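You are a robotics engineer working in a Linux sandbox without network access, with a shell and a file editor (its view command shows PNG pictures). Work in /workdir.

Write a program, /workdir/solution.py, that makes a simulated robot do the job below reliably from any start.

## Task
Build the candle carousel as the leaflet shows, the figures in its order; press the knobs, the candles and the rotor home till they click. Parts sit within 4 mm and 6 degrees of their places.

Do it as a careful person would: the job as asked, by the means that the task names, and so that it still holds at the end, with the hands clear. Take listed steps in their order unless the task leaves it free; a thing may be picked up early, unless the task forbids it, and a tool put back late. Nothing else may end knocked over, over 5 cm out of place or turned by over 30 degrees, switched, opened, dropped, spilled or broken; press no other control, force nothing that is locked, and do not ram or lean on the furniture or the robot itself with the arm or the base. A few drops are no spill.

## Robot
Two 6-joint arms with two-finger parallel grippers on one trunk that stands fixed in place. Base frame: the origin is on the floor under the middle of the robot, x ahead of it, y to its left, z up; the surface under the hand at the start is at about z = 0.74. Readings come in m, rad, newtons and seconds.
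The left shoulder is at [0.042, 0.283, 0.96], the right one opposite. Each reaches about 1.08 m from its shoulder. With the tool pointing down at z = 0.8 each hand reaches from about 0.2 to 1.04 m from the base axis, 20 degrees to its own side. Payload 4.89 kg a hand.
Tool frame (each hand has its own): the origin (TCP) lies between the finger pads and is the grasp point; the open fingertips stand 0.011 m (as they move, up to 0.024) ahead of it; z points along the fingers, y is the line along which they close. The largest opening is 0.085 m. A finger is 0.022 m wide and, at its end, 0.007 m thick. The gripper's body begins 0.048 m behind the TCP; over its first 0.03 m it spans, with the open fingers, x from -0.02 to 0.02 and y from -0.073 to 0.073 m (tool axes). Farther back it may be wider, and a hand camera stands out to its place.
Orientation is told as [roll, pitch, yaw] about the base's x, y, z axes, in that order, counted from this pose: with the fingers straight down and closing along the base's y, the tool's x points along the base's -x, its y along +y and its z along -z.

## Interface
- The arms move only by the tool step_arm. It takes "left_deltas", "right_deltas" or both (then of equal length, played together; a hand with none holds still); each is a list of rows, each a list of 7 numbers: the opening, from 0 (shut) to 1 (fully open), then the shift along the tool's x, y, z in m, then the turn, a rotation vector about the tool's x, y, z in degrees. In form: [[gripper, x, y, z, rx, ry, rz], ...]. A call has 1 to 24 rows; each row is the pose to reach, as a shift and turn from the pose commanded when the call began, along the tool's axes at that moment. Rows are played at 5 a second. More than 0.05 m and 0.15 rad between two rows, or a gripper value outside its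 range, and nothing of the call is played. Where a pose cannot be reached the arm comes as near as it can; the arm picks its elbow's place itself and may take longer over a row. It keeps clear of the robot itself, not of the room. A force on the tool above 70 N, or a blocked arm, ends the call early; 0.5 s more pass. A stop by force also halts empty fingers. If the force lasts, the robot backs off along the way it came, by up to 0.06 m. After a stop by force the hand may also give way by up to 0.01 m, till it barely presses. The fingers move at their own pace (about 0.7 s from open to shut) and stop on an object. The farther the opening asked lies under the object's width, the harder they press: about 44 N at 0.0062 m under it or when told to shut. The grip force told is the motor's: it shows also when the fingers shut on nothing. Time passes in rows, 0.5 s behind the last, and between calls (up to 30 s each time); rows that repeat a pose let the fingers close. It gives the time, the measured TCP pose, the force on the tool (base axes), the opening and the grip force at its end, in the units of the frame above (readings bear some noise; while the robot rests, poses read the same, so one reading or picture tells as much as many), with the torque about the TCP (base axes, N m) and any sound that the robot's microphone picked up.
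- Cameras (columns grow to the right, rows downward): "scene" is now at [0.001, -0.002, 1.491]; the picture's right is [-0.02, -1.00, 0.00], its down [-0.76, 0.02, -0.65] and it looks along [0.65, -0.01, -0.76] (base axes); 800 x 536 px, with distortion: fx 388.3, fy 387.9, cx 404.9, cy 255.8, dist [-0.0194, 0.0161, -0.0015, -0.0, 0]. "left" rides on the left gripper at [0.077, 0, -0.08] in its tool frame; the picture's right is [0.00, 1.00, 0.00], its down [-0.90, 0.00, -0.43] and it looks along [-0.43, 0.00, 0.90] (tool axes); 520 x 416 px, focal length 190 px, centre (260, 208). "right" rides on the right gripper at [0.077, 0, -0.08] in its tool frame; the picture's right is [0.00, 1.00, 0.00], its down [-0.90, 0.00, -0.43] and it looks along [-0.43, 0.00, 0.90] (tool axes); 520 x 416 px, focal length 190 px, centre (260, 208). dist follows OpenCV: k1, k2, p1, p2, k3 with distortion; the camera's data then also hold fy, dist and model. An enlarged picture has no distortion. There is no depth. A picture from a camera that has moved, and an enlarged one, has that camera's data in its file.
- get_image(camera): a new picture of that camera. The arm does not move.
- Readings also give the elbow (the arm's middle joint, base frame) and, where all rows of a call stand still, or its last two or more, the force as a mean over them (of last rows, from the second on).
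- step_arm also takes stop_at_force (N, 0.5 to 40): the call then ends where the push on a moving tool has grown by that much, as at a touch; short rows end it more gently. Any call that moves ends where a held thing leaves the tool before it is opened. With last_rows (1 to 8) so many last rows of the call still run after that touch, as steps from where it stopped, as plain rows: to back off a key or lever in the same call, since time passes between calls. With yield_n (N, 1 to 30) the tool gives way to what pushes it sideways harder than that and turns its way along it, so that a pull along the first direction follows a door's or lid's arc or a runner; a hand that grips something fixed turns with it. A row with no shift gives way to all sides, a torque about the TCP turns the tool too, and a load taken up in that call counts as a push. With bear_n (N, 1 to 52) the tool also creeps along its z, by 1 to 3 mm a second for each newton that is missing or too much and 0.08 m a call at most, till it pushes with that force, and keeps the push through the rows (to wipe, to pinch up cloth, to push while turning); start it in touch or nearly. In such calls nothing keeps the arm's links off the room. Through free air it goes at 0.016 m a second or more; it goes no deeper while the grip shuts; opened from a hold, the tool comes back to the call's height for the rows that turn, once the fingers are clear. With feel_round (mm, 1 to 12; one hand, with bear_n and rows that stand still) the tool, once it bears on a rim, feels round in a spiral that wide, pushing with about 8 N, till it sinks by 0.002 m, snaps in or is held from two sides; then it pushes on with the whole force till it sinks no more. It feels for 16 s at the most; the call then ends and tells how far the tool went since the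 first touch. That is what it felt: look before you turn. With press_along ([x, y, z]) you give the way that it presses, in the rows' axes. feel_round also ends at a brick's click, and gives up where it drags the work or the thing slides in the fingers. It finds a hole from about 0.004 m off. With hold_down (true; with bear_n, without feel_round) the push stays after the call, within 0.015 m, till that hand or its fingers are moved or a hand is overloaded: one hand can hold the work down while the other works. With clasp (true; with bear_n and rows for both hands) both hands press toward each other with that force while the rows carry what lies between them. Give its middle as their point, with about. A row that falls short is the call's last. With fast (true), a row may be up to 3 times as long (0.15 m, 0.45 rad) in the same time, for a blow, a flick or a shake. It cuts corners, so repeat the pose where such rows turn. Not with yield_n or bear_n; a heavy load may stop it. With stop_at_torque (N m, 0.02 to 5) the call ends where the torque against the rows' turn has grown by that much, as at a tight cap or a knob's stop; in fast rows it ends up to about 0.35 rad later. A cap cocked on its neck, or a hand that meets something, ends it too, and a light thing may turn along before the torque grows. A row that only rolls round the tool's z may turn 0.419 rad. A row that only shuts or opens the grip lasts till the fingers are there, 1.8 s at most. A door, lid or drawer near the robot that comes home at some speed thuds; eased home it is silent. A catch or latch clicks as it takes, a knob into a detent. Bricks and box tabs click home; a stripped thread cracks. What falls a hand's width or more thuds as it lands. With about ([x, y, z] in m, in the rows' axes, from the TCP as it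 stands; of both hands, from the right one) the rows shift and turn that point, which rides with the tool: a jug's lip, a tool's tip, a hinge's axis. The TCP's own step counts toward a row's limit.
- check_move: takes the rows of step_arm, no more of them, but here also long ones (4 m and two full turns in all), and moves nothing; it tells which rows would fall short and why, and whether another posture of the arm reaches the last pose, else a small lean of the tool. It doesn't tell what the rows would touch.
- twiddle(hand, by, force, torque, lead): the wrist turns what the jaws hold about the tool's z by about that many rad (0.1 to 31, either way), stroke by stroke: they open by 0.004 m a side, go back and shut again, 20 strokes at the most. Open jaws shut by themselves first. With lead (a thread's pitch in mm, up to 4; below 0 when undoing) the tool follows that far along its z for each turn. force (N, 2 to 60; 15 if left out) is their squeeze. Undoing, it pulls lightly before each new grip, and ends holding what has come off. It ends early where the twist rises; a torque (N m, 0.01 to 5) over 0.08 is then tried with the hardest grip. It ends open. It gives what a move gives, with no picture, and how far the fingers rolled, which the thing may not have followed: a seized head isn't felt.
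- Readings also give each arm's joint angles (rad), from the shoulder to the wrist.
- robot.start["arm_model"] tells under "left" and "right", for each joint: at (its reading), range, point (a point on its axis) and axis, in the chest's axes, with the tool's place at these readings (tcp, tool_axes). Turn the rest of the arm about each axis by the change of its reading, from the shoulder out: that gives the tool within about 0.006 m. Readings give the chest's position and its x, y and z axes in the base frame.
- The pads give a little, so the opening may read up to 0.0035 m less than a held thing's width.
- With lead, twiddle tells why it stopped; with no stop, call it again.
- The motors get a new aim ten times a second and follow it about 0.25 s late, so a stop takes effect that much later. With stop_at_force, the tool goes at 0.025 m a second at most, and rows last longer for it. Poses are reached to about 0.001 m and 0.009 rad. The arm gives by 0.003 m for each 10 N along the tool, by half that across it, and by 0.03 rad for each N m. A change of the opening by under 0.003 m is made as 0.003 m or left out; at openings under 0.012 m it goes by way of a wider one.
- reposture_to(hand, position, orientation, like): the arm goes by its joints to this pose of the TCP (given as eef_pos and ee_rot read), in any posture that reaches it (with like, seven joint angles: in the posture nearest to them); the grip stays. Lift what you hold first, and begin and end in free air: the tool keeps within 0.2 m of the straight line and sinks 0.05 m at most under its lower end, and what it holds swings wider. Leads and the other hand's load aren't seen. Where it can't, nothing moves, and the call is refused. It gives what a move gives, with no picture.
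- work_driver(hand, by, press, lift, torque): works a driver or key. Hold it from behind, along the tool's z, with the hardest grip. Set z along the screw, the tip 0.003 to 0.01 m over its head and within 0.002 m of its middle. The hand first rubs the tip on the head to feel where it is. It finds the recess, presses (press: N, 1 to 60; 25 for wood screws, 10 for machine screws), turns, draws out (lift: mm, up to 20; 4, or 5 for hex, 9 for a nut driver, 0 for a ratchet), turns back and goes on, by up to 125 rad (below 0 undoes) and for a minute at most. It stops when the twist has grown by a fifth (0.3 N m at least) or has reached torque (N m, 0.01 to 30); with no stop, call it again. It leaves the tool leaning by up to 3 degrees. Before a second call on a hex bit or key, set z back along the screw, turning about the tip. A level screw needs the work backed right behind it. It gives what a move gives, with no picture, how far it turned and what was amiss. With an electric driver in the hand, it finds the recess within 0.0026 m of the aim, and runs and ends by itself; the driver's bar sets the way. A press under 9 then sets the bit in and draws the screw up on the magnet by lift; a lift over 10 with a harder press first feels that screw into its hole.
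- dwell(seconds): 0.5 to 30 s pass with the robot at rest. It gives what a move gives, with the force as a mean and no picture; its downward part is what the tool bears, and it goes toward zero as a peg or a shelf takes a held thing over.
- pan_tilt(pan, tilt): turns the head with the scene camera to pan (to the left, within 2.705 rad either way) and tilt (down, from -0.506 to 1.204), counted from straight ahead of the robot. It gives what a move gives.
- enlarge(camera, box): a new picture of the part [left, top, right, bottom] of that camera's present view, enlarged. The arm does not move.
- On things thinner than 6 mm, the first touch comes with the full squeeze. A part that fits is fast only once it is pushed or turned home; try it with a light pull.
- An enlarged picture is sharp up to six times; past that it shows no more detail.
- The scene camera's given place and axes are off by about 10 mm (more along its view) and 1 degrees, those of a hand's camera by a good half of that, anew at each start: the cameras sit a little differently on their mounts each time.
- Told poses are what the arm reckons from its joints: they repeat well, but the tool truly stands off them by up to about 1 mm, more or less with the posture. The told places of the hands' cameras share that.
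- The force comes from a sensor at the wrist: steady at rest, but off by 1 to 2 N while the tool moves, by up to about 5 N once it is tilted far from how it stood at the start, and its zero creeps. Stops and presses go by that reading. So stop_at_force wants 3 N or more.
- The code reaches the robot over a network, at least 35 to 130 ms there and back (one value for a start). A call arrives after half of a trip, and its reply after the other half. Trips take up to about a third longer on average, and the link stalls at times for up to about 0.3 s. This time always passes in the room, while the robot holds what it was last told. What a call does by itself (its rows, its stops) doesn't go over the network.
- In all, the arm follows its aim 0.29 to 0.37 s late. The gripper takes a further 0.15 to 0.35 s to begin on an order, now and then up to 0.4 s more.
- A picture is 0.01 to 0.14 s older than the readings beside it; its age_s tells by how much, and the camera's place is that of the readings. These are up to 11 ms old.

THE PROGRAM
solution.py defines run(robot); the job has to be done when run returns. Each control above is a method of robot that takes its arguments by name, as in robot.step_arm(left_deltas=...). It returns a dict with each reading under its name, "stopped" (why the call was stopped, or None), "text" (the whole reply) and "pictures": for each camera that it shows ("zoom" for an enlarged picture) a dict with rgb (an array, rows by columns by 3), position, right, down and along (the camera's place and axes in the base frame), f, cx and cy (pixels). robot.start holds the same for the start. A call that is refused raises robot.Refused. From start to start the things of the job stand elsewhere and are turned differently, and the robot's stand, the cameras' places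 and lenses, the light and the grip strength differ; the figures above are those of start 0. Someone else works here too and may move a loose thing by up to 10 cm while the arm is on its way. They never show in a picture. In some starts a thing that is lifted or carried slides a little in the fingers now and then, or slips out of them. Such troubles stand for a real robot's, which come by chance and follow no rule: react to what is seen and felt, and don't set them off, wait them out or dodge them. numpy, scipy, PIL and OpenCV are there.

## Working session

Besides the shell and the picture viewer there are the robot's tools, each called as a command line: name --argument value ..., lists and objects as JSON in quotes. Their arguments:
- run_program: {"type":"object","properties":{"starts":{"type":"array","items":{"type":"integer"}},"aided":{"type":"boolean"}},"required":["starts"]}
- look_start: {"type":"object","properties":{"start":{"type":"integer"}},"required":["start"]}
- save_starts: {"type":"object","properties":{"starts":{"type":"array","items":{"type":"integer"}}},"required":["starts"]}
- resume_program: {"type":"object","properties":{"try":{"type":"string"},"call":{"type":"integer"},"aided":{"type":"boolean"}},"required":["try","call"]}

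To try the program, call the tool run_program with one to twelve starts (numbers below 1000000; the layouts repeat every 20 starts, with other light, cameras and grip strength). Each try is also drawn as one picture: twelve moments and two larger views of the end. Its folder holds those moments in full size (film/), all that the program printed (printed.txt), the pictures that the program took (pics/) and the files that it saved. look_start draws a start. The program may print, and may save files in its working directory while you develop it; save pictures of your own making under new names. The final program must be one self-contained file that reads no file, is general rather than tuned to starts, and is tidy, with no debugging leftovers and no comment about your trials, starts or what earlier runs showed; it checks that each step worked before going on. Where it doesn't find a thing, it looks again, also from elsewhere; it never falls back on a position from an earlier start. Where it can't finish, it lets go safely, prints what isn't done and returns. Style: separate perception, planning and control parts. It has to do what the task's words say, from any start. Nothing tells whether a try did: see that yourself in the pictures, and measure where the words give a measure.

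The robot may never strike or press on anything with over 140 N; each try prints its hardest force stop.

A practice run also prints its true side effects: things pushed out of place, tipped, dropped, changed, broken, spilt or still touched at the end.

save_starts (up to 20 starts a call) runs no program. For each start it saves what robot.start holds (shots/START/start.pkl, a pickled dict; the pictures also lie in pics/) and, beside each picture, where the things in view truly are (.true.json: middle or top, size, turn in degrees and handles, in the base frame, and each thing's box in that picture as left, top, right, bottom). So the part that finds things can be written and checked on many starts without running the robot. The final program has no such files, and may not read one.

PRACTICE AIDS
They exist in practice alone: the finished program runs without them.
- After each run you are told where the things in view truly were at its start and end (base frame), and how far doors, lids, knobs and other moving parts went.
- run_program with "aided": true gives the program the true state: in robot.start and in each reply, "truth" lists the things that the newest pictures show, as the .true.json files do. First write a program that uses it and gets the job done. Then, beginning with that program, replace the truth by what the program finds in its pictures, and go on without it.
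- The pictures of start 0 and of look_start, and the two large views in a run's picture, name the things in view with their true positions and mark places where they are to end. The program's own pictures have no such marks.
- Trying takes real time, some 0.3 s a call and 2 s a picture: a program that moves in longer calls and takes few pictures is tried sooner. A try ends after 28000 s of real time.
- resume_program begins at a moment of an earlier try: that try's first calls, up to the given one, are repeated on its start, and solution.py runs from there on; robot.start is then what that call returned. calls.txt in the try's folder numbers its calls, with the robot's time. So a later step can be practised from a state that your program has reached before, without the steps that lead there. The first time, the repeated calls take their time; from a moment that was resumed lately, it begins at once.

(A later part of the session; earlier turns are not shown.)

```bash
cd /workdir && cat src/geometry.py src/shapes.py src/parts.py
```

```text
import functools
import itertools
from dataclasses import dataclass

import cv2
import numpy as np
from scipy import ndimage
from scipy.spatial import cKDTree
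from scipy.spatial.transform import Rotation

# ======================================================================================
# Geometry. Poses are 4 x 4 matrices; lengths are in metres and angles in radians.
# ======================================================================================

MM = 1e-3
DEG = np.pi / 180
UP = np.array([0.0, 0.0, 1.0])


def make_pose(position=(0, 0, 0), axes=None):
    pose = np.eye(4)
    pose[:3, 3] = position
    if axes is not None:
        pose[:3, :3] = axes
    return pose


def turn(vector):
    return cv2.Rodrigues(np.asarray(vector, float))[0]


def turn_vector(axes):
    return Rotation.from_matrix(axes).as_rotvec()


def about_z(angle):
    return turn([0, 0, angle])


def inverse(pose):
    return make_pose(-pose[:3, :3].T @ pose[:3, 3], pose[:3, :3].T)


def transform(pose, points):
    return np.asarray(points) @ pose[:3, :3].T + pose[:3, 3]


def shifted(pose, shift):
    return make_pose(pose[:3, 3] + shift, pose[:3, :3])


def nudged(pose, step):
    """The pose shifted by step[:3] and turned about its own origin by step[3:]."""
    return make_pose(pose[:3, 3] + step[:3], turn(step[3:]) @ pose[:3, :3])


def between(start, end, share):
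    step = np.r_[end[:3, 3] - start[:3, 3], turn_vector(end[:3, :3] @ start[:3, :3].T)]
    return nudged(start, share * step)


def unit(vector):
    return vector / np.maximum(np.linalg.norm(vector, axis=-1, keepdims=True), 1e-12)


def heading(vector):
    return np.arctan2(vector[1], vector[0])


def wrap(angle, period=2 * np.pi):
    return (angle + period / 2) % period - period / 2


def lean_of(pose):
    return np.arccos(np.clip(pose[2, 2], -1, 1))


def upright(position, yaw=0.0):
    return make_pose(position, about_z(yaw))


def tool_axes(yaw, tilt=0.0):
    """Fingers down, tipped by `tilt` toward the heading `yaw`; the camera trails behind."""
    return about_z(yaw) @ turn([0, -tilt, 0]) @ np.diag([-1.0, 1.0, -1.0])
from geometry import *
# ======================================================================================
# Shapes: solids that can tell their outline as a camera sees it.
# ======================================================================================


class Lathe:
    """A turned solid about a vertical axis, given in mm.

    profile: (radius, height) from foot to top; rims: circles that show as edges;
    bore: (radius, from height, to height) of a hole along the axis.
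    """

    def __init__(self, profile, rims=(), bore=None, at=(0, 0)):
        self.profile = np.array(profile, float) * MM
        self.rims = np.array(rims, float).reshape(-1, 2) * MM
        self.bore = None if bore is None else np.array(bore, float) * MM
        self.at = np.array([*at, 0.0]) * MM
        self.radius = self.profile[:, 0].max()
        self.low, self.high = self.profile[[0, -1], 1]
        self.centre = self.at + UP * (self.low + self.high) / 2
        self.reach = np.hypot(self.radius, (self.high - self.low) / 2)
        self.shell = np.vstack([self.ring(radius, height, 6 * MM)[0] for radius, height in self.profile])

    def contains(self, points, margin=0.0):
        local = points - self.at
        radial, height = np.hypot(local[..., 0], local[..., 1]), local[..., 2]
        wall = np.interp(height, self.profile[:, 1], self.profile[:, 0])
        inside = (radial < wall - margin) & (height > self.low + margin) & (height < self.high - margin)
        if self.bore is not None:
            radius, low, high = self.bore
            inside &= ~((radial < radius + margin) & (height > low - margin) & (height < high + margin))
        return inside

    def cuts(self, points, eye, margin):
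        rays = unit(eye - points)
        first = np.maximum(np.sum((self.centre - points) * rays, axis=1) - self.reach, 0.3 * MM)
        depths = first[:, None] + np.linspace(0, 1, 60) ** 1.6 * 2 * self.reach
        return self.contains(points[:, None] + depths[..., None] * rays[:, None], margin).any(axis=1)

    def ring(self, radius, height, spacing):
        count = int(np.clip(2 * np.pi * radius / spacing, 12, 72))
        angle = np.arange(count) * 2 * np.pi / count
        outward = np.c_[np.cos(angle), np.sin(angle), np.zeros(count)]
        return self.at + radius * outward + height * UP, outward

    def edges(self, eye, spacing):
        """Points and tangents of the rims and of the silhouette from `eye`."""
        points, tangents = [], []
        for radius, height in self.rims:
            ring, outward = self.ring(radius, height, spacing)
            points.append(ring)
            tangents.append(np.cross(UP, outward))
        closed = np.vstack([[0, self.low], self.profile, [0, self.high]])
        runs = np.diff(closed, axis=0)
        normals = unit(np.c_[runs[:, 1], -runs[:, 0]])
        for k, (radius, height) in enumerate(self.profile):
            if len(self.rims) and np.abs(self.rims - [radius, height]).max(axis=1).min() < 1e-5:
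                continue
            ring, outward = self.ring(radius, height, spacing)
            below, above = (np.sum((n[0] * outward + n[1] * UP) * (eye - ring), axis=1) > 0
                            for n in normals[k:k + 2])
            points.append(ring[below != above])
            tangents.append(np.cross(UP, outward)[below != above])
        local = eye - self.at
        for start, run, normal in zip(closed, runs, normals):
            length = np.linalg.norm(run)
            if normal[0] < 0.2 or length < 0.5 * spacing:
                continue
            cosine = (start[0] - normal[1] / normal[0] * (local[2] - start[1])) / max(np.hypot(*local[:2]), 1e-9)
            if abs(cosine) >= 1:
                continue
            count = int(np.clip(length / spacing, 1, 30))
            line = start + np.outer((np.arange(count) + 0.5) / count, run)
            for side in (-1, 1):
                angle = heading(local) + side * np.arccos(cosine)
                outward = np.array([np.cos(angle), np.sin(angle), 0])
                points.append(self.at + np.outer(line[:, 0], outward) + np.outer(line[:, 1], UP))
                tangents.append(np.tile((run[0] * outward + run[1] * UP) / length, (count, 1)))
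        return np.vstack(points), np.vstack(tangents)

    def surface(self, spacing):
        outline = np.vstack([self.profile, [0, self.high]])
        travel = np.r_[0, np.cumsum(np.linalg.norm(np.diff(outline, axis=0), axis=1))]
        stops = np.linspace(0, travel[-1], int(travel[-1] / spacing) + 2)
        radii, heights = (np.interp(stops, travel, column) for column in outline.T)
        return np.vstack([self.ring(r, h, spacing)[0] for r, h in zip(radii, heights)])


class Block:
    """A box between two corners (mm) in a frame of its own."""

    def __init__(self, low, high, frame=None):
        self.corners = np.sort(np.array([low, high], float), axis=0) * MM
        self.frame = np.eye(4) if frame is None else frame
        self.into = inverse(self.frame)
        self.middle = self.corners.mean(axis=0)
        self.half = self.corners[1] - self.middle
        self.centre = transform(self.frame, self.middle)
        self.reach = np.linalg.norm(self.half)
        self.vertices = transform(self.frame, list(itertools.product(*self.corners.T)))

    @property
    def shell(self):
        return self.edges(None, 0.02)[0] if self.reach > 0.05 else self.vertices

    def cuts(self, points, eye, margin):
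        start = transform(self.into, points) - self.middle
        run = transform(self.into, eye) - self.middle - start + 1e-12
        near, far = np.sort([(side * (self.half - margin) - start) / run for side in (-1, 1)], axis=0)
        return np.maximum(near.max(axis=1), 0) < np.minimum(far.min(axis=1), 1)

    def distance(self, points):
        excess = np.abs(transform(self.into, points) - self.middle) - self.half
        return np.linalg.norm(np.maximum(excess, 0), axis=-1) + np.minimum(excess.max(axis=-1), 0)

    def edges(self, eye, spacing):
        lines = [Line(self.vertices[a], self.vertices[b]).edges(eye, spacing)
                 for a, b in itertools.combinations(range(8), 2) if a ^ b in (1, 2, 4)]
        return np.vstack([line[0] for line in lines]), np.vstack([line[1] for line in lines])

    def surface(self, spacing):
        ticks = [np.linspace(low, high, int((high - low) / spacing) + 2) for low, high in self.corners.T]
        grid = np.stack(np.meshgrid(*ticks), axis=-1).reshape(-1, 3)
        return transform(self.frame, grid[np.isclose(np.abs(grid - self.middle), self.half).any(axis=1)])


class Line:
    """A straight edge that hides nothing, between two points in metres."""

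    reach = 0.0

    def __init__(self, start, end):
        self.centre, self.run, self.shell = (start + end) / 2, end - start, np.array([start, end])

    def edges(self, eye, spacing):
        count = int(np.clip(np.linalg.norm(self.run) / spacing, 1, 30))
        points = self.centre + np.outer((np.arange(count) + 0.5) / count - 0.5, self.run)
        return points, np.tile(unit(self.run), (count, 1))

    def surface(self, spacing):
        return self.edges(None, spacing)[0]


def hidden_by(solids, points, eye, margin=0.15 * MM):
    """Which points are cut off from the eye by the solids (all in one frame)."""
    hidden = np.zeros(len(points), bool)
    rays = unit(eye - points)
    for solid in solids:
        along = np.sum((solid.centre - points) * rays, axis=1)
        miss = np.linalg.norm(points + along[:, None] * rays - solid.centre, axis=1)
        near = np.flatnonzero((miss < solid.reach) & (along > -solid.reach) & ~hidden)
        if len(near):
            hidden[near] = solid.cuts(points[near], eye, margin)
    return hidden
from shapes import *
# ======================================================================================
# The kit: shapes and colours of its parts (mm, origin under the middle of the foot).
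# ======================================================================================


@dataclass(eq=False)
class Kind:
    """A sort of thing.

    marks: (colour, points in mm); margins: (colour, points that lack it); symmetry: how often it repeats
    in a turn, 0 if it is round; wheel: round as a whole, so that only details show how it is turned.
    """
    name: str
    solids: list
    marks: list
    margins: tuple = ()
    symmetry: int = 0
    wheel: bool = False

    def __post_init__(self):
        self.cloud = np.vstack([solid.surface(max(4 * MM, solid.reach / 25)) for solid in self.solids])
        self.radius = np.hypot(*self.cloud[:, :2].T).max()
        self.height = self.cloud[:, 2].max()
        self.middle = UP * self.height / 2
        self.hull = Block(self.cloud.min(axis=0) / MM, self.cloud.max(axis=0) / MM)


def circle(radius, height, count=8, phase=0.0):
    angle = phase + np.arange(count) * 2 * np.pi / count
    return np.c_[radius * np.cos(angle), radius * np.sin(angle), np.full(count, float(height))]


def column(radius, *heights):
    return np.vstack([circle(radius, height, 6) for height in heights])


def patch(xs, ys, height):
    return np.array([(x, y, height) for x in xs for y in ys], float)


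def tube(outer, inner, low, high, at=(0, 0)):
    return Lathe([(outer, low), (outer, high)], [(outer, high), (inner, high)], (inner, low, high), at)


def blade(angle):
    pitch = about_z(angle) @ turn([BLADE_PITCH, 0, 0])
    corners = np.array([(14, -4.5, 0), (70, -17, 0), (76, 0, 0), (70, 17, 0), (14, 4.5, 0)]) * MM
    corners = corners @ pitch.T + UP * 11 * MM
    return [Line(a, b) for a, b in zip(corners, corners[1:])]


BLADE_PITCH = 35 * DEG
SOCKET_PLACES = np.array([(74, 0), (-74, 0)])
CUP_PLACES = np.array([(52.7, 62.8), (-52.7, 62.8), (-52.7, -62.8), (52.7, -62.8)])
PEG_PLACES = circle(36, 0, 3, 30 * DEG)[:, :2]
RACK_FLOOR = 5
RACK_PLACES = {"spindle": [(0, 0)], "post": [(-69, 0), (69, 0)],
               "candle": [(-69, 51.5), (-23, 51.5), (23, 51.5), (69, 51.5)]}

BASE = Kind(
    "base",
    [Lathe([(99.8, 0), (99.8, 14.7), (96, 18.4)], [(96, 18.4)]), tube(14.45, 10.95, 18.4, 24.5),
     *(tube(11.3, 6.3, 18.4, 31.8, place) for place in SOCKET_PLACES),
     *(tube(10.8, 7.65, 18.4, 31.1, place) for place in CUP_PLACES)],
    [("walnut", np.vstack([circle(35, 18), circle(58, 18, 12), circle(94, 18, 16)]))],
    ("walnut", circle(116, 10, 16)), symmetry=2, wheel=True)
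BEARING = Kind(
    "bearing",
    [Lathe([(8.7, 0), (10, 1.5), (10, 17), (9, 18)], [(4.7, 18)], (4.0, 4, 18))],
    [("white", column(6.5, 6, 15))], ("white", np.vstack([circle(17, 9), circle(4, 34, 4)])))
SPINDLE = Kind(
    "spindle",
    [Lathe([(2, 0), (3, 1), (3, 174), (2, 175)], [(2, 175)]), Lathe([(8, 15), (8, 20.5), (7.5, 21)], [(7.7, 21)])],
    [("brass", circle(5.5, 19))], ("brass", circle(15, 18)))
TURNTABLE = Kind(
    "turntable",
    [Lathe([(52, 0), (52, 6)], [(52, 6)]), tube(8.5, 3.7, 6, 25),
     *(Lathe([(2.75, 6), (2.75, 15), (2.2, 16)], [(2.2, 16)], at=place) for place in PEG_PLACES)],
    [("pale", np.vstack([circle(25, 6), circle(46, 6, 16)]))], ("pale", circle(61, 3, 16)), symmetry=3, wheel=True)
GNOME = Kind(
    "gnome",
    [Lathe([(11, 0), (12, 1), (12, 11), (8, 28), (6, 30), (7.5, 33), (7.5, 37), (5.8, 40), (1, 52)],
           [(6, 30), (5.8, 40)])],
    [("red", np.vstack([column(8, 5, 14), column(1.5, 44)]))], ("red", circle(19, 10)))
SNOWMAN = Kind(
    "snowman",
    [Lathe([(10, 0), (12, 3), (12, 14.5), (7.3, 22), (8.6, 27), (8.6, 32), (6.5, 37), (8.7, 37), (8.7, 38.5),
            (6, 38.5), (6, 47)], [(6, 47)])],
    [("white", column(9, 5, 12)), ("black", column(3, 43))], ("white", circle(19, 10)))
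FIR = Kind(
    "fir",
    [Lathe([(11, 0), (12, 1), (12, 11), (8.5, 21), (10, 21.5), (5.3, 34.5), (7.3, 35), (1, 52)])],
    [("green", np.vstack([column(8, 5, 14), column(3, 28), column(1.5, 42)]))], ("green", circle(19, 10)))
POST = Kind(
    "post",
    [Lathe([(5, 0), (6, 1), (6, 14), (8, 14), (9, 20), (7, 26), (8, 45), (8.2, 75), (8, 100), (6.8, 117),
            (8.4, 123), (7.5, 126), (4, 126), (4, 147), (3.3, 148)], [(3.3, 148)])],
    [("beech", column(3, 25, 50, 75, 100, 120))], ("beech", np.vstack([circle(17, 45), circle(17, 100)])))
CROSSBAR = Kind(
    "crossbar",
    [Block((-88, -12, 0), (88, 12, 10)),
     *(Lathe([(radius, 9.9), (radius, 10)], [(radius, 10)], at=(x, 0))
       for x, radius in ((-74, 4.8), (0, 4.4), (74, 4.8)))],
    [("walnut", patch((-83, -55, -20, 20, 55, 83), (-7, 7), 8))],
    ("walnut", np.vstack([patch((-70, -25, 25, 70), (-22, 22), 5), patch((-97, 97), (-5, 5), 5)])), symmetry=2)
KNOB = Kind(
    "knob",
    [Lathe([(8, 0), (9, 1), (9, 15), (6.5, 20), (2, 25)], [(4.5, 0)], (4, 0, 13))],
    [("red", np.vstack([column(6, 4, 13), column(1.5, 21)]))],
    ("red", np.vstack([circle(15, 8), circle(12, 23), circle(4, -7, 4), circle(3, 32, 4)])))
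CANDLE = Kind(
    "candle",
    [Lathe([(6, 0), (7, 1), (7, 63), (4, 66)], [(4, 66)])],
    [("red", column(3.5, 25, 42, 59))], ("red", circle(14, 42)))
ROTOR = Kind(
    "rotor",
    [Lathe([(13, 0), (14, 1), (14, 20), (8, 22), (8, 38), (4, 42)], [(4, 42)]),
     *(line for k in range(8) for line in blade(k * np.pi / 4))],
    [("walnut", np.vstack([column(9, 18), column(4, 34)]))], ("walnut", circle(30, 14, 16)), symmetry=8, wheel=True)
RACK = Kind(
    "rack",
    [Block((-90, -20, 0), (90, 72, 20))],
    [("pale", patch((-82, -45, 0, 45, 82), (-13, 25, 66), 20)),
     ("red", np.array([(x, y, z) for x, y in RACK_PLACES["candle"] for z in (35, 60)]))],
    ("pale", np.vstack([patch((-60, 0, 60), (-32, 84), 10), patch((-102, 102), (0, 50), 10)])), symmetry=1)

# A leaflet stand: a plate, and a sheet that leans back along x from the plate's front edge.
STAND_PLATE = Block((-95, -210, 0), (95, 210, 3))
STAND_SHEET = Block((-2, -210, 0), (2, 210, 299), make_pose((-95 * MM, 0, 4 * MM), turn([0, 30 * DEG, 0])))
STAND = Kind("leaflet stand", [STAND_PLATE, STAND_SHEET], [], symmetry=1)


def finger_reach(opening):
    """How far the fingertips stand ahead of the TCP: they swing on 57 mm links."""
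    sine = (opening / 2 - 5.3 * MM) / (57.15 * MM)
    return 24 * MM - 57.15 * MM * (0.9957 - np.sqrt(1 - sine ** 2))


@functools.lru_cache(64)
def hand_blocks(opening):
    """The gripper as (block, wanted extra room) in the tool frame."""
    half, tip = opening / 2 / MM, finger_reach(opening) / MM
    knuckle = 66 + 7 * opening / 0.085
    blocks = [(Block((-20, -41, -96), (20, 41, -47)), 3 * MM),
              (Block((-55, -17, -120), (-30, 17, -79)), 4 * MM),
              (Block((63, -17, -118), (102, 17, -80)), 5 * MM),
              (Block((30, -7, -128), (70, 7, -100)), 4 * MM)]
    for side in (-1, 1):
        blocks += [(Block((-11, side * half, tip - 38), (11, side * (half + 7.5), tip)), 0.0),
                   (Block((-11, side * (half + 6), tip - 42), (11, side * (half + 13.5), tip - 6)), 0.0),
                   (Block((-18, side * (half + 1), -60), (18, side * (half + 37), tip - 41)), 2 * MM),
                   (Block((-15, side * 30, -96), (15, side * knuckle, tip - 66)), 3 * MM)]
    return blocks
```

```bash
cd /workdir && cat src/vision.py
```

```text
from parts import *
# ======================================================================================
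# Perception, part 1: views, and fitting a known shape to the edges in them.
# ======================================================================================


class Camera:
    """A hand camera: its told mount, the correction found for it, and how it sees the table's colour."""

    def __init__(self, picture, tool):
        self.mount = inverse(tool) @ told_pose(picture)
        self.optics = picture["f"], picture["cx"], picture["cy"]
        self.size = picture["rgb"].shape[1::-1]
        self.correction = np.eye(4)
        self.table_tone = np.zeros(3)

    def box_around(self, tool, points, room):
        """The part of the picture that shows these points with some room (m) around them."""
        focal, cx, cy = self.optics
        local = transform(inverse(tool @ self.mount @ self.correction), points)
        depth = np.maximum(local[:, 2:], 0.02)
        pixels, pad = local[:, :2] / depth * focal + (cx, cy), focal * room / depth
        low, high = (pixels - pad).min(axis=0), (pixels + pad).max(axis=0)
        size = np.array(self.size, float)
        half = size / 2 * np.clip(((high - low) / size).max(), 1 / 6, 1)
        centre = np.clip((low + high) / 2, half, size - half)
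        return [int(round(value)) for value in (*(centre - half), *(centre + half))]


def told_pose(picture):
    left, _, right = np.linalg.svd(np.c_[picture["right"], picture["down"], picture["along"]])
    return make_pose(picture["position"], left @ right)


def tone_of(rgb):
    """Log brightness, log red / green and log green / blue."""
    logs = np.log(rgb.astype(np.float32) + 6)
    red, green, blue = logs[..., 0], logs[..., 1], logs[..., 2]
    return np.stack([logs.mean(axis=-1), red - green, green - blue], axis=-1)


def ramp(value, zero, one):
    return np.clip((value - zero) / (one - zero), 0, 1)


def lookup(image, pixels):
    """Bilinear samples of an image at an array of (column, row)."""
    flat = pixels.reshape(-1, 2).astype(np.float32)
    padded = np.zeros((-(-max(len(flat), 1) // 1024) * 1024, 2), np.float32)
    padded[:len(flat)] = flat
    samples = cv2.remap(image, padded.reshape(-1, 1024, 2), None, cv2.INTER_LINEAR, borderMode=cv2.BORDER_REPLICATE)
    return samples.reshape(len(padded), -1)[:len(flat)].reshape(pixels.shape[:-1] + image.shape[2:])


# Colours, told by their tone relative to the table top, which cancels the light and the camera's cast.
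COLOURS = {
    "red": lambda light, red, yellow: ramp(red, 0.4, 0.65),
    "green": lambda light, red, yellow: ramp(red, -0.3, -0.5),
    "white": lambda light, red, yellow: ramp(yellow, -0.06, -0.16) * ramp(red, 0.02, -0.05)
    * ramp(red, -0.45, -0.3) * ramp(light, -0.9, -0.6),
    "black": lambda light, red, yellow: ramp(light, -0.2, -0.55) * ramp(red + yellow, -0.12, -0.3),
    "walnut": lambda light, red, yellow: ramp(light, -0.12, -0.32) * ramp(red - 0.5 * yellow, 0.04, 0.12)
    * ramp(red, 0.85, 0.6),
    "brass": lambda light, red, yellow: ramp(yellow, 0.2, 0.5) * ramp(red, -0.4, -0.25),
    "beech": lambda light, red, yellow: ramp(red + yellow, 0.08, 0.25) * ramp(red, 0.55, 0.35),
    "pale": lambda light, red, yellow: ramp(light, -0.1, 0.35) * ramp(yellow, -0.32, -0.22),
    "paper": lambda light, red, yellow: ndimage.binary_fill_holes((red + yellow < -0.18) & (light > -1.2)),
    "table": lambda light, red, yellow: ramp(np.abs(red), 0.13, 0.08) * ramp(np.abs(yellow), 0.17, 0.11)
    * ramp(light, -0.9, -0.6),
}


class View:
    """One picture with the camera's place; the hand that carries the camera hides part of it."""

    def __init__(self, picture, camera, opening):
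        self.rgb, self.camera, self.told = picture["rgb"], camera, told_pose(picture)
        self.focal = picture["f"]
        self.centre = np.array([picture["cx"], picture["cy"]]) - 0.5
        self.size = np.array(self.rgb.shape[1::-1])
        self.tool = self.told @ inverse(camera.mount)
        self.hand = [block for block, _ in hand_blocks(opening)]
        del self.hand[2:4]
        self.cache = {}
        self.masked = np.zeros(self.rgb.shape[:2], np.uint8)
        self.mask(self.hand, self.tool)

    @property
    def pose(self):
        return self.told @ self.camera.correction

    def project(self, points):
        local = transform(inverse(self.pose), points)
        return local[..., :2] / np.maximum(local[..., 2:], 1e-3) * self.focal + self.centre

    def shows(self, pixels, border=2):
        return np.all((pixels > border) & (pixels < self.size - 1 - border), axis=-1)

    def mask(self, solids, frame):
        """Takes the pixels that these solids cover out of the search for other things."""
        for solid in solids:
            points = transform(frame, solid.shell)
            points = points[transform(inverse(self.pose), points)[:, 2] > 0.01]
            if len(points) > 2:
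                hull = cv2.convexHull(np.round(self.project(points)).astype(np.int32))
                cv2.fillConvexPoly(self.masked, hull, 1)
                cv2.polylines(self.masked, [hull], True, 1, 3)

    def pixel_size(self, point):
        return max(transform(inverse(self.pose), point)[2], 0.02) / self.focal

    def smooth(self, blur):
        blur = round(2 * blur) / 2
        if blur not in self.cache:
            self.cache[blur] = cv2.GaussianBlur(np.log(self.rgb.astype(np.float32) + 25), (0, 0), blur)
        return self.cache[blur]

    def colour(self, name):
        if name not in self.cache:
            tone = tone_of(cv2.GaussianBlur(self.rgb, (0, 0), 0.8)) - self.camera.table_tone
            self.cache[name] = COLOURS[name](*np.moveaxis(tone, -1, 0)).astype(np.float32)
        return self.cache[name]

    def outline(self, kind, pose, others=()):
        """The visible edges of a thing, as points and tangents in its own frame."""
        place = self.pose[:3, 3]
        eye = transform(inverse(pose), place)
        spacing = max(4 * self.pixel_size(transform(pose, kind.middle)), 0.6 * MM)
        points, tangents = map(np.vstack, zip(*(solid.edges(eye, spacing) for solid in kind.solids)))
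        keep = self.shows(self.project(transform(pose, points)))
        points, tangents = points[keep], tangents[keep]
        screens = [(kind.solids, pose, 0.15 * MM), (self.hand, self.tool, -0.4 * MM)]
        screens += [(other.kind.solids, other.pose, -0.4 * MM) for other in others]
        for solids, frame, margin in screens:
            into = inverse(frame)
            keep = ~hidden_by(solids, transform(into @ pose, points), transform(into, place), margin)
            points, tangents = points[keep], tangents[keep]
        return points, tangents

    def normals(self, points, tangents):
        run = unit(self.project(points + 0.1 * MM * tangents) - self.project(points))
        return np.stack([run[..., 1], -run[..., 0]], axis=-1)

    def match(self, points, tangents, reach):
        """Finds an edge within `reach` pixels of each point.

        Gives how each point's image moves across its edge as the point moves, the gaps, and the contrasts.
        """
        pixels, normals = self.project(points), self.normals(points, tangents)
        offsets = np.arange(-np.ceil(2 * reach) - 3, np.ceil(2 * reach) + 4) / 2
        across = pixels[:, None] + offsets[:, None] * normals[:, None]
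        along = normals[:, None, ::-1] * (1.5, -1.5)
        profile = sum(lookup(self.smooth(1.0), across + k * along) for k in (-1, 0, 1)) / 3
        slope, offsets = np.linalg.norm(profile[:, 2:] - profile[:, :-2], axis=-1), offsets[1:-1]
        peaks = (slope[:, 1:-1] >= slope[:, :-2]) & (slope[:, 1:-1] >= slope[:, 2:])
        merit = np.sqrt(slope[:, 1:-1]) * peaks * np.exp(-(offsets[1:-1] / reach) ** 2)
        rows, best = np.arange(len(points)), merit.argmax(axis=1) + 1
        before, peak, after = (slope[rows, best + k] for k in (-1, 0, 1))
        gaps = offsets[best] + 0.25 * np.clip((before - after) / np.minimum(before - 2 * peak + after, -1e-9), -2, 2)
        slant = np.sum(normals * (pixels - self.centre), axis=1, keepdims=True) / self.focal
        depth = transform(inverse(self.pose), points)[:, 2:]
        motion = np.c_[normals, -slant] @ self.pose[:3, :3].T * self.focal / depth
        return motion, gaps, ramp(peak * (merit.max(axis=1) > 0), 0.012, 0.045)


@dataclass(eq=False)
class Thing:
    kind: Kind
    pose: np.ndarray
    quality: float = 1.0

    @property
    def middle(self):
        return transform(self.pose, self.kind.middle)

    @property
    def cloud(self):
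        return transform(self.pose, self.kind.cloud)


def shifts(*vectors):
    """Ways in which a pose may be off, as rows of (shift, turn), each one standard deviation long."""
    return np.c_[np.array(vectors, float), np.zeros((len(vectors), 3))]


def turns(pose, pivot, *vectors):
    return np.c_[np.cross(vectors, pose[:3, 3] - pivot), np.array(vectors, float)]


def best_aligned(kind, poses, views, step, others=()):
    """Of nearby poses, `step` metres apart, the one whose outline lies on the most edges, with its score."""
    poses = np.array(poses)
    nominal, scores = poses[len(poses) // 2], np.zeros(len(poses))
    for view in views:
        points, tangents = view.outline(kind, nominal, others)
        if len(points) < 8:
            continue
        pick = np.linspace(0, len(points) - 1, min(len(points), 220)).astype(int)
        points, tangents = points[pick], tangents[pick]
        blur = np.clip(0.45 * step / view.pixel_size(transform(nominal, kind.middle)), 1.0, 5.0)
        image = view.smooth(blur)
        for chunk in np.array_split(np.arange(len(poses)), len(poses) // 1500 + 1):
            axes = poses[chunk, :3, :3].transpose(0, 2, 1)
            world = points @ axes + poses[chunk, None, :3, 3]
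            pixels, normals = view.project(world), blur * view.normals(world, tangents @ axes)
            across, along = (np.linalg.norm(lookup(image, pixels + d) - lookup(image, pixels - d), axis=-1)
                             for d in (normals, normals[..., ::-1] * (1, -1)))
            contrast = np.maximum(across - along, 0)
            scores[chunk] += np.sum(contrast / (contrast + 0.12) * view.shows(pixels), axis=1)
    return scores.max(), poses[scores.argmax()]


def edge_equations(view, pose, outline, reach):
    """Weighted least-squares rows for a shift and turn of the pose, and how many points sit on edges."""
    points, tangents = transform(pose, outline[0]), outline[1] @ pose[:3, :3].T
    motion, gaps, contrast = view.match(points, tangents, reach)
    weights = contrast / (1 + (gaps / (0.35 * reach)) ** 2) * min(1.0, 60 / len(points)) / 0.6 ** 2
    rows = np.c_[motion, np.cross(points - pose[:3, 3], motion)]
    return rows, gaps, weights, np.sum(contrast * ramp(np.abs(gaps), 1.8, 1.0))


def fit(thing, views, freedom, start=None, slack=1.5 * MM, others=()):
    """Refines a thing's pose on the edges, within `freedom` of its present pose."""
    pose = thing.pose if start is None else start
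    offset = np.r_[pose[:3, 3] - thing.pose[:3, 3], turn_vector(pose[:3, :3] @ thing.pose[:3, :3].T)]
    state = np.linalg.lstsq(freedom.T, offset, rcond=None)[0]
    for round_, share in enumerate((1, 1, 0.7, 0.5, 0.35, 0.25, 0.2, 0.2)):
        if round_ in (0, 3):
            outlines = [(view, view.outline(thing.kind, pose, others)) for view in views]
            outlines = [(view, outline) for view, outline in outlines if len(outline[0]) >= 8]
        system, pull, found = np.eye(len(state)), -state, 0.0
        for view, outline in outlines:
            reach = np.clip(share * slack / view.pixel_size(transform(pose, thing.kind.middle)), 2.0, 14.0)
            rows, gaps, weights, hits = edge_equations(view, pose, outline, reach)
            rows = rows @ freedom.T
            system, pull, found = system + rows.T * weights @ rows, pull + rows.T @ (weights * gaps), found + hits
        step = np.linalg.solve(system, pull)
        state, pose = state + step, nudged(pose, step @ freedom)
    return Thing(thing.kind, pose, found / max(sum(len(outline[0]) for _, outline in outlines), 1))


def pose_grid(pose, *sweeps):
    """Poses around one pose; each sweep is (row of shift and turn for one step, steps to either side)."""
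    ranges = [np.arange(-count, count + 1) for _, count in sweeps]
    steps = np.array(list(itertools.product(*ranges))) @ np.array([row for row, _ in sweeps])
    poses = np.tile(np.eye(4), (len(steps), 1, 1))
    poses[:, :3, :3] = Rotation.from_rotvec(steps[:, 3:]).as_matrix() @ pose[:3, :3]
    poses[:, :3, 3] = pose[:3, 3] + steps[:, :3]
    return poses


def calibrate(camera, views, base, slack, height_doubt):
    """Finds the camera's true mount, with the base's pose, from views of the base from several sides."""
    base_freedom = np.diag([0.02, 0.02, height_doubt, 0.001, 0.001, 0.05])
    mount_freedom = np.diag([0.006, 0.006, 0.01, 0.012, 0.012, 0.012])
    pose = base.pose
    for round_, share in enumerate((1, 1, 0.7, 0.5, 0.3, 0.2, 0.1, 0.1, 0.1, 0.1)):
        if round_ in (0, 4):
            outlines = [(view, view.outline(BASE, pose)) for view in views]
            outlines = [(view, outline) for view, outline in outlines if len(outline[0]) >= 40]
        moved = np.r_[pose[:3, 3] - base.pose[:3, 3], turn_vector(pose[:3, :3] @ base.pose[:3, :3].T)]
        mount = np.r_[camera.correction[:3, 3], turn_vector(camera.correction[:3, :3])]
        system, pull = np.eye(12), -np.r_[moved / base_freedom.diagonal(), mount / mount_freedom.diagonal()]
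        found = 0.0
        for view, outline in outlines:
            reach = np.clip(share * slack / view.pixel_size(pose[:3, 3]), 2.0, 10.0)
            rows, gaps, weights, hits = edge_equations(view, pose, outline, reach)
            axes, lever = view.pose[:3, :3], pose[:3, 3] - view.pose[:3, 3]
            own = -np.c_[rows[:, :3] @ axes, (rows[:, 3:] + np.cross(lever, rows[:, :3])) @ axes]
            rows = np.c_[rows @ base_freedom, own @ mount_freedom]
            system, pull, found = system + rows.T * weights @ rows, pull + rows.T @ (weights * gaps), found + hits
        step = np.linalg.solve(system, pull)
        pose = nudged(pose, base_freedom @ step[:6])
        camera.correction = camera.correction @ nudged(np.eye(4), mount_freedom @ step[6:])
    return Thing(BASE, pose, found / max(sum(len(outline[0]) for _, outline in outlines), 1))
```

```bash
cd /workdir && cat src/search.py src/kinematics.py src/arm.py
```

```text
from vision import *
# ======================================================================================
# Perception, part 2: searching the table for things.
# ======================================================================================

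TABLE_HEIGHT = 0.74
WORK_AREA = np.array([(0.2, -0.75), (1.15, 0.75)])


def table_grid(area, spacing, height):
    xs, ys = (np.arange(low, high, spacing) for low, high in area.T)
    return np.stack(np.meshgrid(xs, ys, [height], indexing="ij"), axis=-1)[:, :, 0]


def table_tone(views):
    """The commonest tone in the middle of the table."""
    grid = table_grid(np.array([(0.35, -0.45), (0.85, 0.45)]), 0.01, TABLE_HEIGHT)
    pixels = [view.project(grid) for view in views]
    tones = np.vstack([tone_of(lookup(view.rgb, at[view.shows(at)])) for view, at in zip(views, pixels)])
    tone = np.median(tones, axis=0)
    for _ in range(6):
        tone = np.median(tones[np.all(np.abs(tones - tone) < (0.4, 0.08, 0.1), axis=1)], axis=0)
    return tone


def colour_sums(name, points, views):
    """How much of a colour the views see at each point, and how many of them see the point."""
    total, count = np.zeros((2, *points.shape[:-1]), np.float32)
    for view in views:
        pixels = view.project(points)
        seen = view.shows(pixels)
        seen[seen] = lookup(view.masked, pixels[seen]) == 0
        total[seen] += lookup(view.colour(name), pixels[seen])
        count += seen
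    return total, count


def colour_scores(kind, poses, views):
    """How well the colours fit a thing of this kind at each pose: 1 at best, 0 on the bare table."""
    def share(name, points):
        world = (points * MM) @ poses[:, :3, :3].transpose(0, 2, 1) + poses[:, None, :3, 3]
        total, count = colour_sums(name, world, views)
        return total / (count + 0.06 * np.sqrt(len(views))), count > 0

    marks = np.mean([share(*mark)[0].mean(axis=1) for mark in kind.marks], axis=0)
    spill, seen = share(*kind.margins)
    return marks - spill.sum(axis=1) / np.maximum(seen.sum(axis=1), 1)


def resting_poses(kind, lying, spacing):
    """The ways in which a thing can rest with its middle over the origin."""
    if lying:
        count = int(np.clip(np.pi * kind.height / spacing, 16, 72))
        axes = [about_z(yaw) @ turn([0, np.pi / 2, 0]) for yaw in np.arange(count) * 2 * np.pi / count]
        return np.array([make_pose(UP * kind.radius - each @ kind.middle, each) for each in axes])
    period = 2 * np.pi / max(kind.symmetry, 1)
    count = int(period * kind.radius / spacing / 1.5) if kind.symmetry and not kind.wheel else 1
    return np.array([upright((0, 0, 0), yaw) for yaw in np.arange(count) * period / count])


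def candidates(kind, lying, views, floor, area=WORK_AREA, limit=6):
    """The places where the colours look most like a thing of this kind, as (score, pose), best first."""
    spacing = np.clip(kind.radius / 10, 3 * MM, 20 * MM)
    rests = resting_poses(kind, lying, spacing)
    marks, margins = (transform(rests[0], points * MM) for _, points in (kind.marks[0], kind.margins))
    core, rim = (points[np.hypot(*points[:, :2].T).argmin()] for points in (marks, margins))
    grid = table_grid(area, spacing, floor)
    total, count = colour_sums(kind.marks[0][0], grid + UP * core[2], views)
    inside = ndimage.maximum_filter(total / (count + 0.1), 2 * round(np.hypot(*core[:2]) / spacing) + 1)
    outside = ndimage.minimum_filter(total / (count + 0.1), 2 * round(np.hypot(*rim[:2]) / spacing) + 5)
    spots = grid[inside - outside > 0.3]
    if not len(spots):
        return []
    poses = np.tile(rests, (len(spots), 1, 1, 1))
    poses[:, :, :3, 3] += spots[:, None]
    poses = poses.reshape(-1, 4, 4)
    scores = np.concatenate([colour_scores(kind, chunk, views) for chunk in np.array_split(poses, len(poses) // 4000 + 1)])
    middles, found = poses[:, :3, :3] @ kind.middle + poses[:, :3, 3], []
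    while len(found) < limit and scores.max() > 0.1:
        best = scores.argmax()
        found.append((scores[best], poses[best]))
        scores[np.linalg.norm(middles - middles[best], axis=1) < max(kind.radius, kind.height / 2 * lying, 15 * MM)] = 0
    return found


def lies(pose):
    return lean_of(pose) > 45 * DEG


def aligned(kind, pose, views, reach, others=(), turn_known=True):
    """The pose slid over the table by up to `reach`, and turned, till its outline lies on edges."""
    step, middle = reach / 3, transform(pose, kind.middle)
    slides = [(row, 3) for row in shifts((step, 0, 0), (0, step, 0))]
    if not (kind.symmetry or lies(pose)):
        return best_aligned(kind, pose_grid(pose, *slides), views, step, others)[1]
    swing = min(step / max(kind.radius, kind.height / 2), 8 * DEG)
    sweep = (turns(pose, middle, UP * swing)[0], 3)
    pose = best_aligned(kind, pose_grid(pose, *slides, sweep), views, step, others)[1]
    if kind.wheel and not turn_known:
        sweep = (np.r_[0, 0, 0, UP * 2.5 * DEG], 4)
        starts = [pose @ upright((0, 0, 0), yaw) for yaw in np.arange(0, 2 * np.pi / kind.symmetry, 22.5 * DEG)]
        slides = [(row / 2, 1) for row, _ in slides]
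        pose = max((best_aligned(kind, pose_grid(start, *slides, sweep), views, step, others) for start in starts),
                   key=lambda found: found[0])[1]
    return pose


def table_freedom(thing, reach):
    """How a thing that rests on a level surface may be off."""
    freedom = shifts((reach, 0, 0), (0, reach, 0), (0, 0, 1.2 * MM))
    if thing.kind.symmetry or lies(thing.pose):
        freedom = np.vstack([freedom, turns(thing.pose, thing.middle, UP * 10 * DEG)])
    return freedom


def sharpen(thing, views, reach, others=(), turn_known=True):
    """Measures a resting thing that is within `reach` of where it is thought to be."""
    start = Thing(thing.kind, aligned(thing.kind, thing.pose, views, reach, others, turn_known))
    return fit(start, views, table_freedom(start, reach), slack=reach / 2, others=others)


def find_base(cameras, views):
    """Finds the base and uses it to correct the cameras' mounts."""
    for camera in cameras:
        camera.table_tone = table_tone([view for view in views if view.camera is camera])
    for _, rough in candidates(BASE, False, views, TABLE_HEIGHT, limit=3):
        found = []
        for camera in cameras:
            own = [view for view in views if view.camera is camera]
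            camera.correction = np.eye(4)
            base = Thing(BASE, aligned(BASE, rough, own, 18 * MM, turn_known=False))
            for slack in (12 * MM, 4 * MM):
                base = calibrate(camera, own, base, slack, 0.3 * MM)
            found.append(base)
        if min(base.quality for base in found) > 0.7:
            return found[0]
    return None


def table_top(views, floor):
    """A grid over the table's plane, and which of its points are on the table."""
    grid = table_grid(WORK_AREA + [(-0.1, -0.25), (0.1, 0.25)], 5 * MM, floor)
    total, count = colour_sums("table", grid, views)
    labels, _ = ndimage.label(ndimage.binary_opening(total > 0.6 * count + 0.1, iterations=2))
    bare = labels == np.bincount(labels[labels > 0]).argmax()
    hull = cv2.convexHull(cv2.findNonZero(bare.astype(np.uint8)))
    return grid, cv2.fillConvexPoly(np.zeros(bare.shape, np.uint8), hull, 1) > 0


def find_stands(views, grid, on_table):
    """The leaflet stands: oblongs of paper on the table, with a sheet that leans one way or the other."""
    total, count = colour_sums("paper", grid, views)
    paper = ndimage.binary_opening(ndimage.binary_fill_holes((total > 0.6 * count) & on_table), np.ones((9, 9)))
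    found, stands = [], []
    for contour in cv2.findContours(paper.astype(np.uint8), cv2.RETR_EXTERNAL, cv2.CHAIN_APPROX_NONE)[0]:
        columns, rows = cv2.approxPolyDP(contour, 2.5, True)[:, 0].T
        corners = grid[rows, columns]
        for start, end in zip(corners, np.roll(corners, 1, axis=0)):
            if np.linalg.norm(end - start) < 0.15:
                continue
            for corner, other, side in itertools.product((start, end), (start, end), (-1, 1)):
                along = unit(other - corner)
                middle = corner + STAND_PLATE.half[1] * along + STAND_PLATE.half[0] * side * np.cross(UP, along)
                pose = upright(middle, heading(along) + np.pi / 2)
                covered = STAND_PLATE.distance(transform(inverse(pose), grid[::3, ::3])) < 1 * MM
                if along.any() and covered.any() and paper[::3, ::3][covered].mean() > 0.6:
                    found += [sharpen(Thing(STAND, pose @ upright((0, 0, 0), half)), views, 15 * MM)
                              for half in (0, np.pi)]
    for stand in sorted(found, key=lambda stand: -stand.quality):
        if stand.quality > 0.65 and all(np.linalg.norm(stand.middle - other.middle) > 0.4 for other in stands):
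            stands.append(stand)
    return stands


def find_part(kind, views, floor, postures, area=WORK_AREA, others=(), tries=3):
    """The likeliest thing of this kind that rests on the table in one of the postures (lying or not)."""
    found = []
    for lying in postures:
        for _, rough in candidates(kind, lying, views, floor, area, tries):
            ends = (0, np.pi) if lying else (0,)
            middle = make_pose(transform(rough, kind.middle))
            for yaw in ends:
                pose = middle @ upright((0, 0, 0), yaw) @ inverse(middle) @ rough
                thing = sharpen(Thing(kind, pose), views, max(6 * MM, kind.radius / 7), others, turn_known=False)
                found.append((likeness(thing, views), thing))
    score, thing = max(found, key=lambda pair: pair[0], default=(0, None))
    return thing if score > 0.25 else None


def likeness(thing, views):
    return thing.quality * colour_scores(thing.kind, thing.pose[None], views)[0]


def find_clutter(views, grid, on_table):
    """Points that fill whatever else stands on the table: no view sees the table's colour through them."""
    total, count = colour_sums("table", grid + UP * 3 * MM, views)
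    covered = ndimage.binary_opening((total < 0.35 * count) & ndimage.binary_erosion(on_table, iterations=3))
    layer, points = grid[::2, ::2][covered[::2, ::2]] + UP * 3 * MM, [np.zeros((0, 3))]
    for _ in range(20):
        points.append(layer)
        layer = layer + UP * 15 * MM
        total, count = colour_sums("table", layer, views)
        layer = layer[total < 0.35 * count]
    return np.vstack([*points, *(each + UP * 12 * MM for each in points)])


class Scene:
    """What is known of the table: the base, the parts built onto it, the loose parts and the rest."""

    def __init__(self, base, views):
        self.base, self.floor = base, base.pose[2, 3]
        self.built, self.loose = [], []
        self.rack = None
        grid, on_table = table_top(views, self.floor)
        self.stands = find_stands(views, grid, on_table)
        self.mask(views, self.things)
        self.find_rack(views)
        for kind in (TURNTABLE, ROTOR, CROSSBAR, FIR, SNOWMAN, GNOME, BEARING, KNOB, KNOB):
            self.find_loose(kind, views, [kind is KNOB])
        self.clutter = find_clutter(views, grid, on_table)

    @property
    def things(self):
        return [self.base, *self.built, *self.loose, *self.stands, *([self.rack] if self.rack else [])]

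    def near(self, point, reach, *besides):
        return [thing for thing in self.things if thing not in besides
                and np.linalg.norm((thing.middle - point)[:2]) < reach + thing.kind.radius]

    @staticmethod
    def mask(views, things):
        for view, thing in itertools.product(views, things):
            view.mask(thing.kind.solids, thing.pose)

    def find_rack(self, views):
        self.rack = find_part(RACK, views, self.floor, [False], others=self.stands, tries=2)
        if self.rack:
            held = [Thing(kind, self.rack.pose @ upright(np.r_[place, RACK_FLOOR] * MM))
                    for kind in (SPINDLE, POST, CANDLE) for place in RACK_PLACES[kind.name]]
            self.loose += held
            self.mask(views, [self.rack, *held])

    def find_loose(self, kind, views, postures, area=WORK_AREA):
        part = find_part(kind, views, self.floor, postures, area, self.stands)
        if part:
            self.loose.append(part)
            self.mask(views, [part])
        return part

    def move_base(self, pose):
        change = pose @ inverse(self.base.pose)
        for thing in (self.base, *self.built):
            thing.pose = change @ thing.pose
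from search import *
# ======================================================================================
# Planning, part 1: the arm's postures.
# ======================================================================================


class Kinematics:
    """Elbow-up postures of one arm, measured from the model that the robot tells."""

    def __init__(self, model, chest):
        points, axes = np.array(model["point"]) + chest, np.array(model["axis"])
        self.root, self.side = points[0], np.sign(points[0, 1])
        self.upper_arm, self.forearm = (np.linalg.norm(np.cross(points[b] - points[a], axes[1]))
                                        for a, b in ((1, 3), (3, 4)))
        self.offset = (points[6] - points[0]) @ axes[1]
        self.wrist = abs((points[6] - points[5]) @ axes[5])
        self.tool = abs((model["tcp"] + chest - points[5]) @ axes[6])
        self.limits = np.delete(np.array(model["range"]), 2, axis=0)

    def posture(self, pose):
        """Joint angles and points along the middle of the links for a tool pose, or None if out of reach."""
        along = pose[:3, 2]
        centre = pose[:3, 3] - self.tool * along
        span = np.linalg.norm((centre - self.root)[:2])
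        if span < 2 * abs(self.offset):
            return None
        azimuth = heading(centre - self.root) - np.arcsin(self.offset / span)
        ahead, across = about_z(azimuth).T[:2]
        if abs(along @ across) > 0.82:
            return None
        swivel = unit(np.cross(along, across))
        wrist = centre - self.wrist * swivel - self.offset * across
        out, rise = (wrist - self.root) @ ahead, (wrist - self.root)[2]
        cosine = (out ** 2 + rise ** 2 - self.upper_arm ** 2 - self.forearm ** 2) / (2 * self.upper_arm * self.forearm)
        if abs(cosine) > 0.97:
            return None
        bend = np.arccos(cosine)
        lift = np.arctan2(out, rise) - np.arctan2(self.forearm * np.sin(bend), self.upper_arm + self.forearm * cosine)
        joints = np.array([-self.side * azimuth, lift, bend, lift + bend + np.arctan2(swivel[2], swivel @ ahead),
                           np.arccos(-self.side * along @ across),
                           -self.side * np.arctan2(swivel @ pose[:3, 1], -swivel @ pose[:3, 0])])
        if np.any(joints < self.limits[:, 0] + 0.12) or np.any(joints > self.limits[:, 1] - 0.12):
            return None
        elbow = self.root + self.upper_arm * (np.sin(lift) * ahead + np.cos(lift) * UP)
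        inward = np.sign(self.offset) * across
        knee = centre - self.wrist * swivel
        links = [(elbow, wrist), (wrist - 0.03 * inward, knee), (knee - 0.035 * swivel, centre),
                 (centre - 0.035 * along, centre + 0.06 * along)]
        return joints, np.vstack([np.linspace(start, end, count) for (start, end), count in zip(links, (14, 7, 6, 4))])
from kinematics import *
# ======================================================================================
# Control, part 1: one arm.
# ======================================================================================

FULL_OPENING = 0.085
ROWS_PER_CALL = 24


def rows_along(corners, stride, swing=0.13):
    """Poses from the first corner through the others, at most `stride` m and `swing` rad apart."""
    poses = []
    for start, end in zip(corners, corners[1:]):
        step = inverse(start) @ end
        count = int(max(np.linalg.norm(step[:3, 3]) / stride, np.linalg.norm(turn_vector(step[:3, :3])) / swing)) + 1
        poses += [between(start, end, (k + 1) / count) for k in range(count)]
    return poses


class Arm:
    """Plays paths, keeps track of the commanded pose (`aim`) and takes pictures."""

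    def __init__(self, robot, name):
        self.robot, self.name = robot, name
        self.read(robot.start)
        self.aim, self.opening = self.pose, FULL_OPENING
        self.kinematics = Kinematics(robot.start["arm_model"][name], np.array(robot.start["chest position"]))
        self.camera = Camera(robot.start["pictures"][name], self.pose)
        self.load = None
        self.clicks = 0

    def read(self, reply):
        axes = Rotation.from_euler("xyz", reply[f"{self.name}_ee_rot"]).as_matrix() @ tool_axes(0)
        self.pose = make_pose(reply[f"{self.name}_eef_pos"], axes)
        self.force = np.array(reply[f"{self.name}_wrist_force"])
        self.width = reply[f"{self.name}_width"]

    def deltas(self, poses):
        steps = [inverse(self.aim) @ pose for pose in poses]
        rows = [[self.opening / FULL_OPENING, *step[:3, 3], *turn_vector(step[:3, :3]) / DEG] for step in steps]
        return {f"{self.name}_deltas": np.array(rows).tolist()}

    def play(self, poses, **options):
        """Plays one row for each pose; tells whether all of them ran."""
        for first in range(0, len(poses), ROWS_PER_CALL):
            chunk = poses[first:first + ROWS_PER_CALL]
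            reply = self.robot.step_arm(**self.deltas(chunk), **options)
            self.read(reply)
            if reply["stopped"]:
                self.aim = self.pose
                return False
            self.aim = chunk[-1]
        return True

    def move(self, *corners, stride=0.04):
        """Moves through free air and comes to rest."""
        arrived = self.play(rows_along([self.aim, *corners], stride) + [corners[-1]] * 2)
        miss = np.linalg.norm((self.pose - self.aim)[:3, 3])
        self.aim = between(self.aim, self.pose, 0.25 if miss < 2 * MM else 1.0)
        return arrived and miss < 5 * MM

    def view(self, box=None):
        reply = (self.robot.get_image(camera=self.name) if box is None
                 else self.robot.enlarge(camera=self.name, box=box))
        return View(next(iter(reply["pictures"].values())), self.camera, self.width)
```

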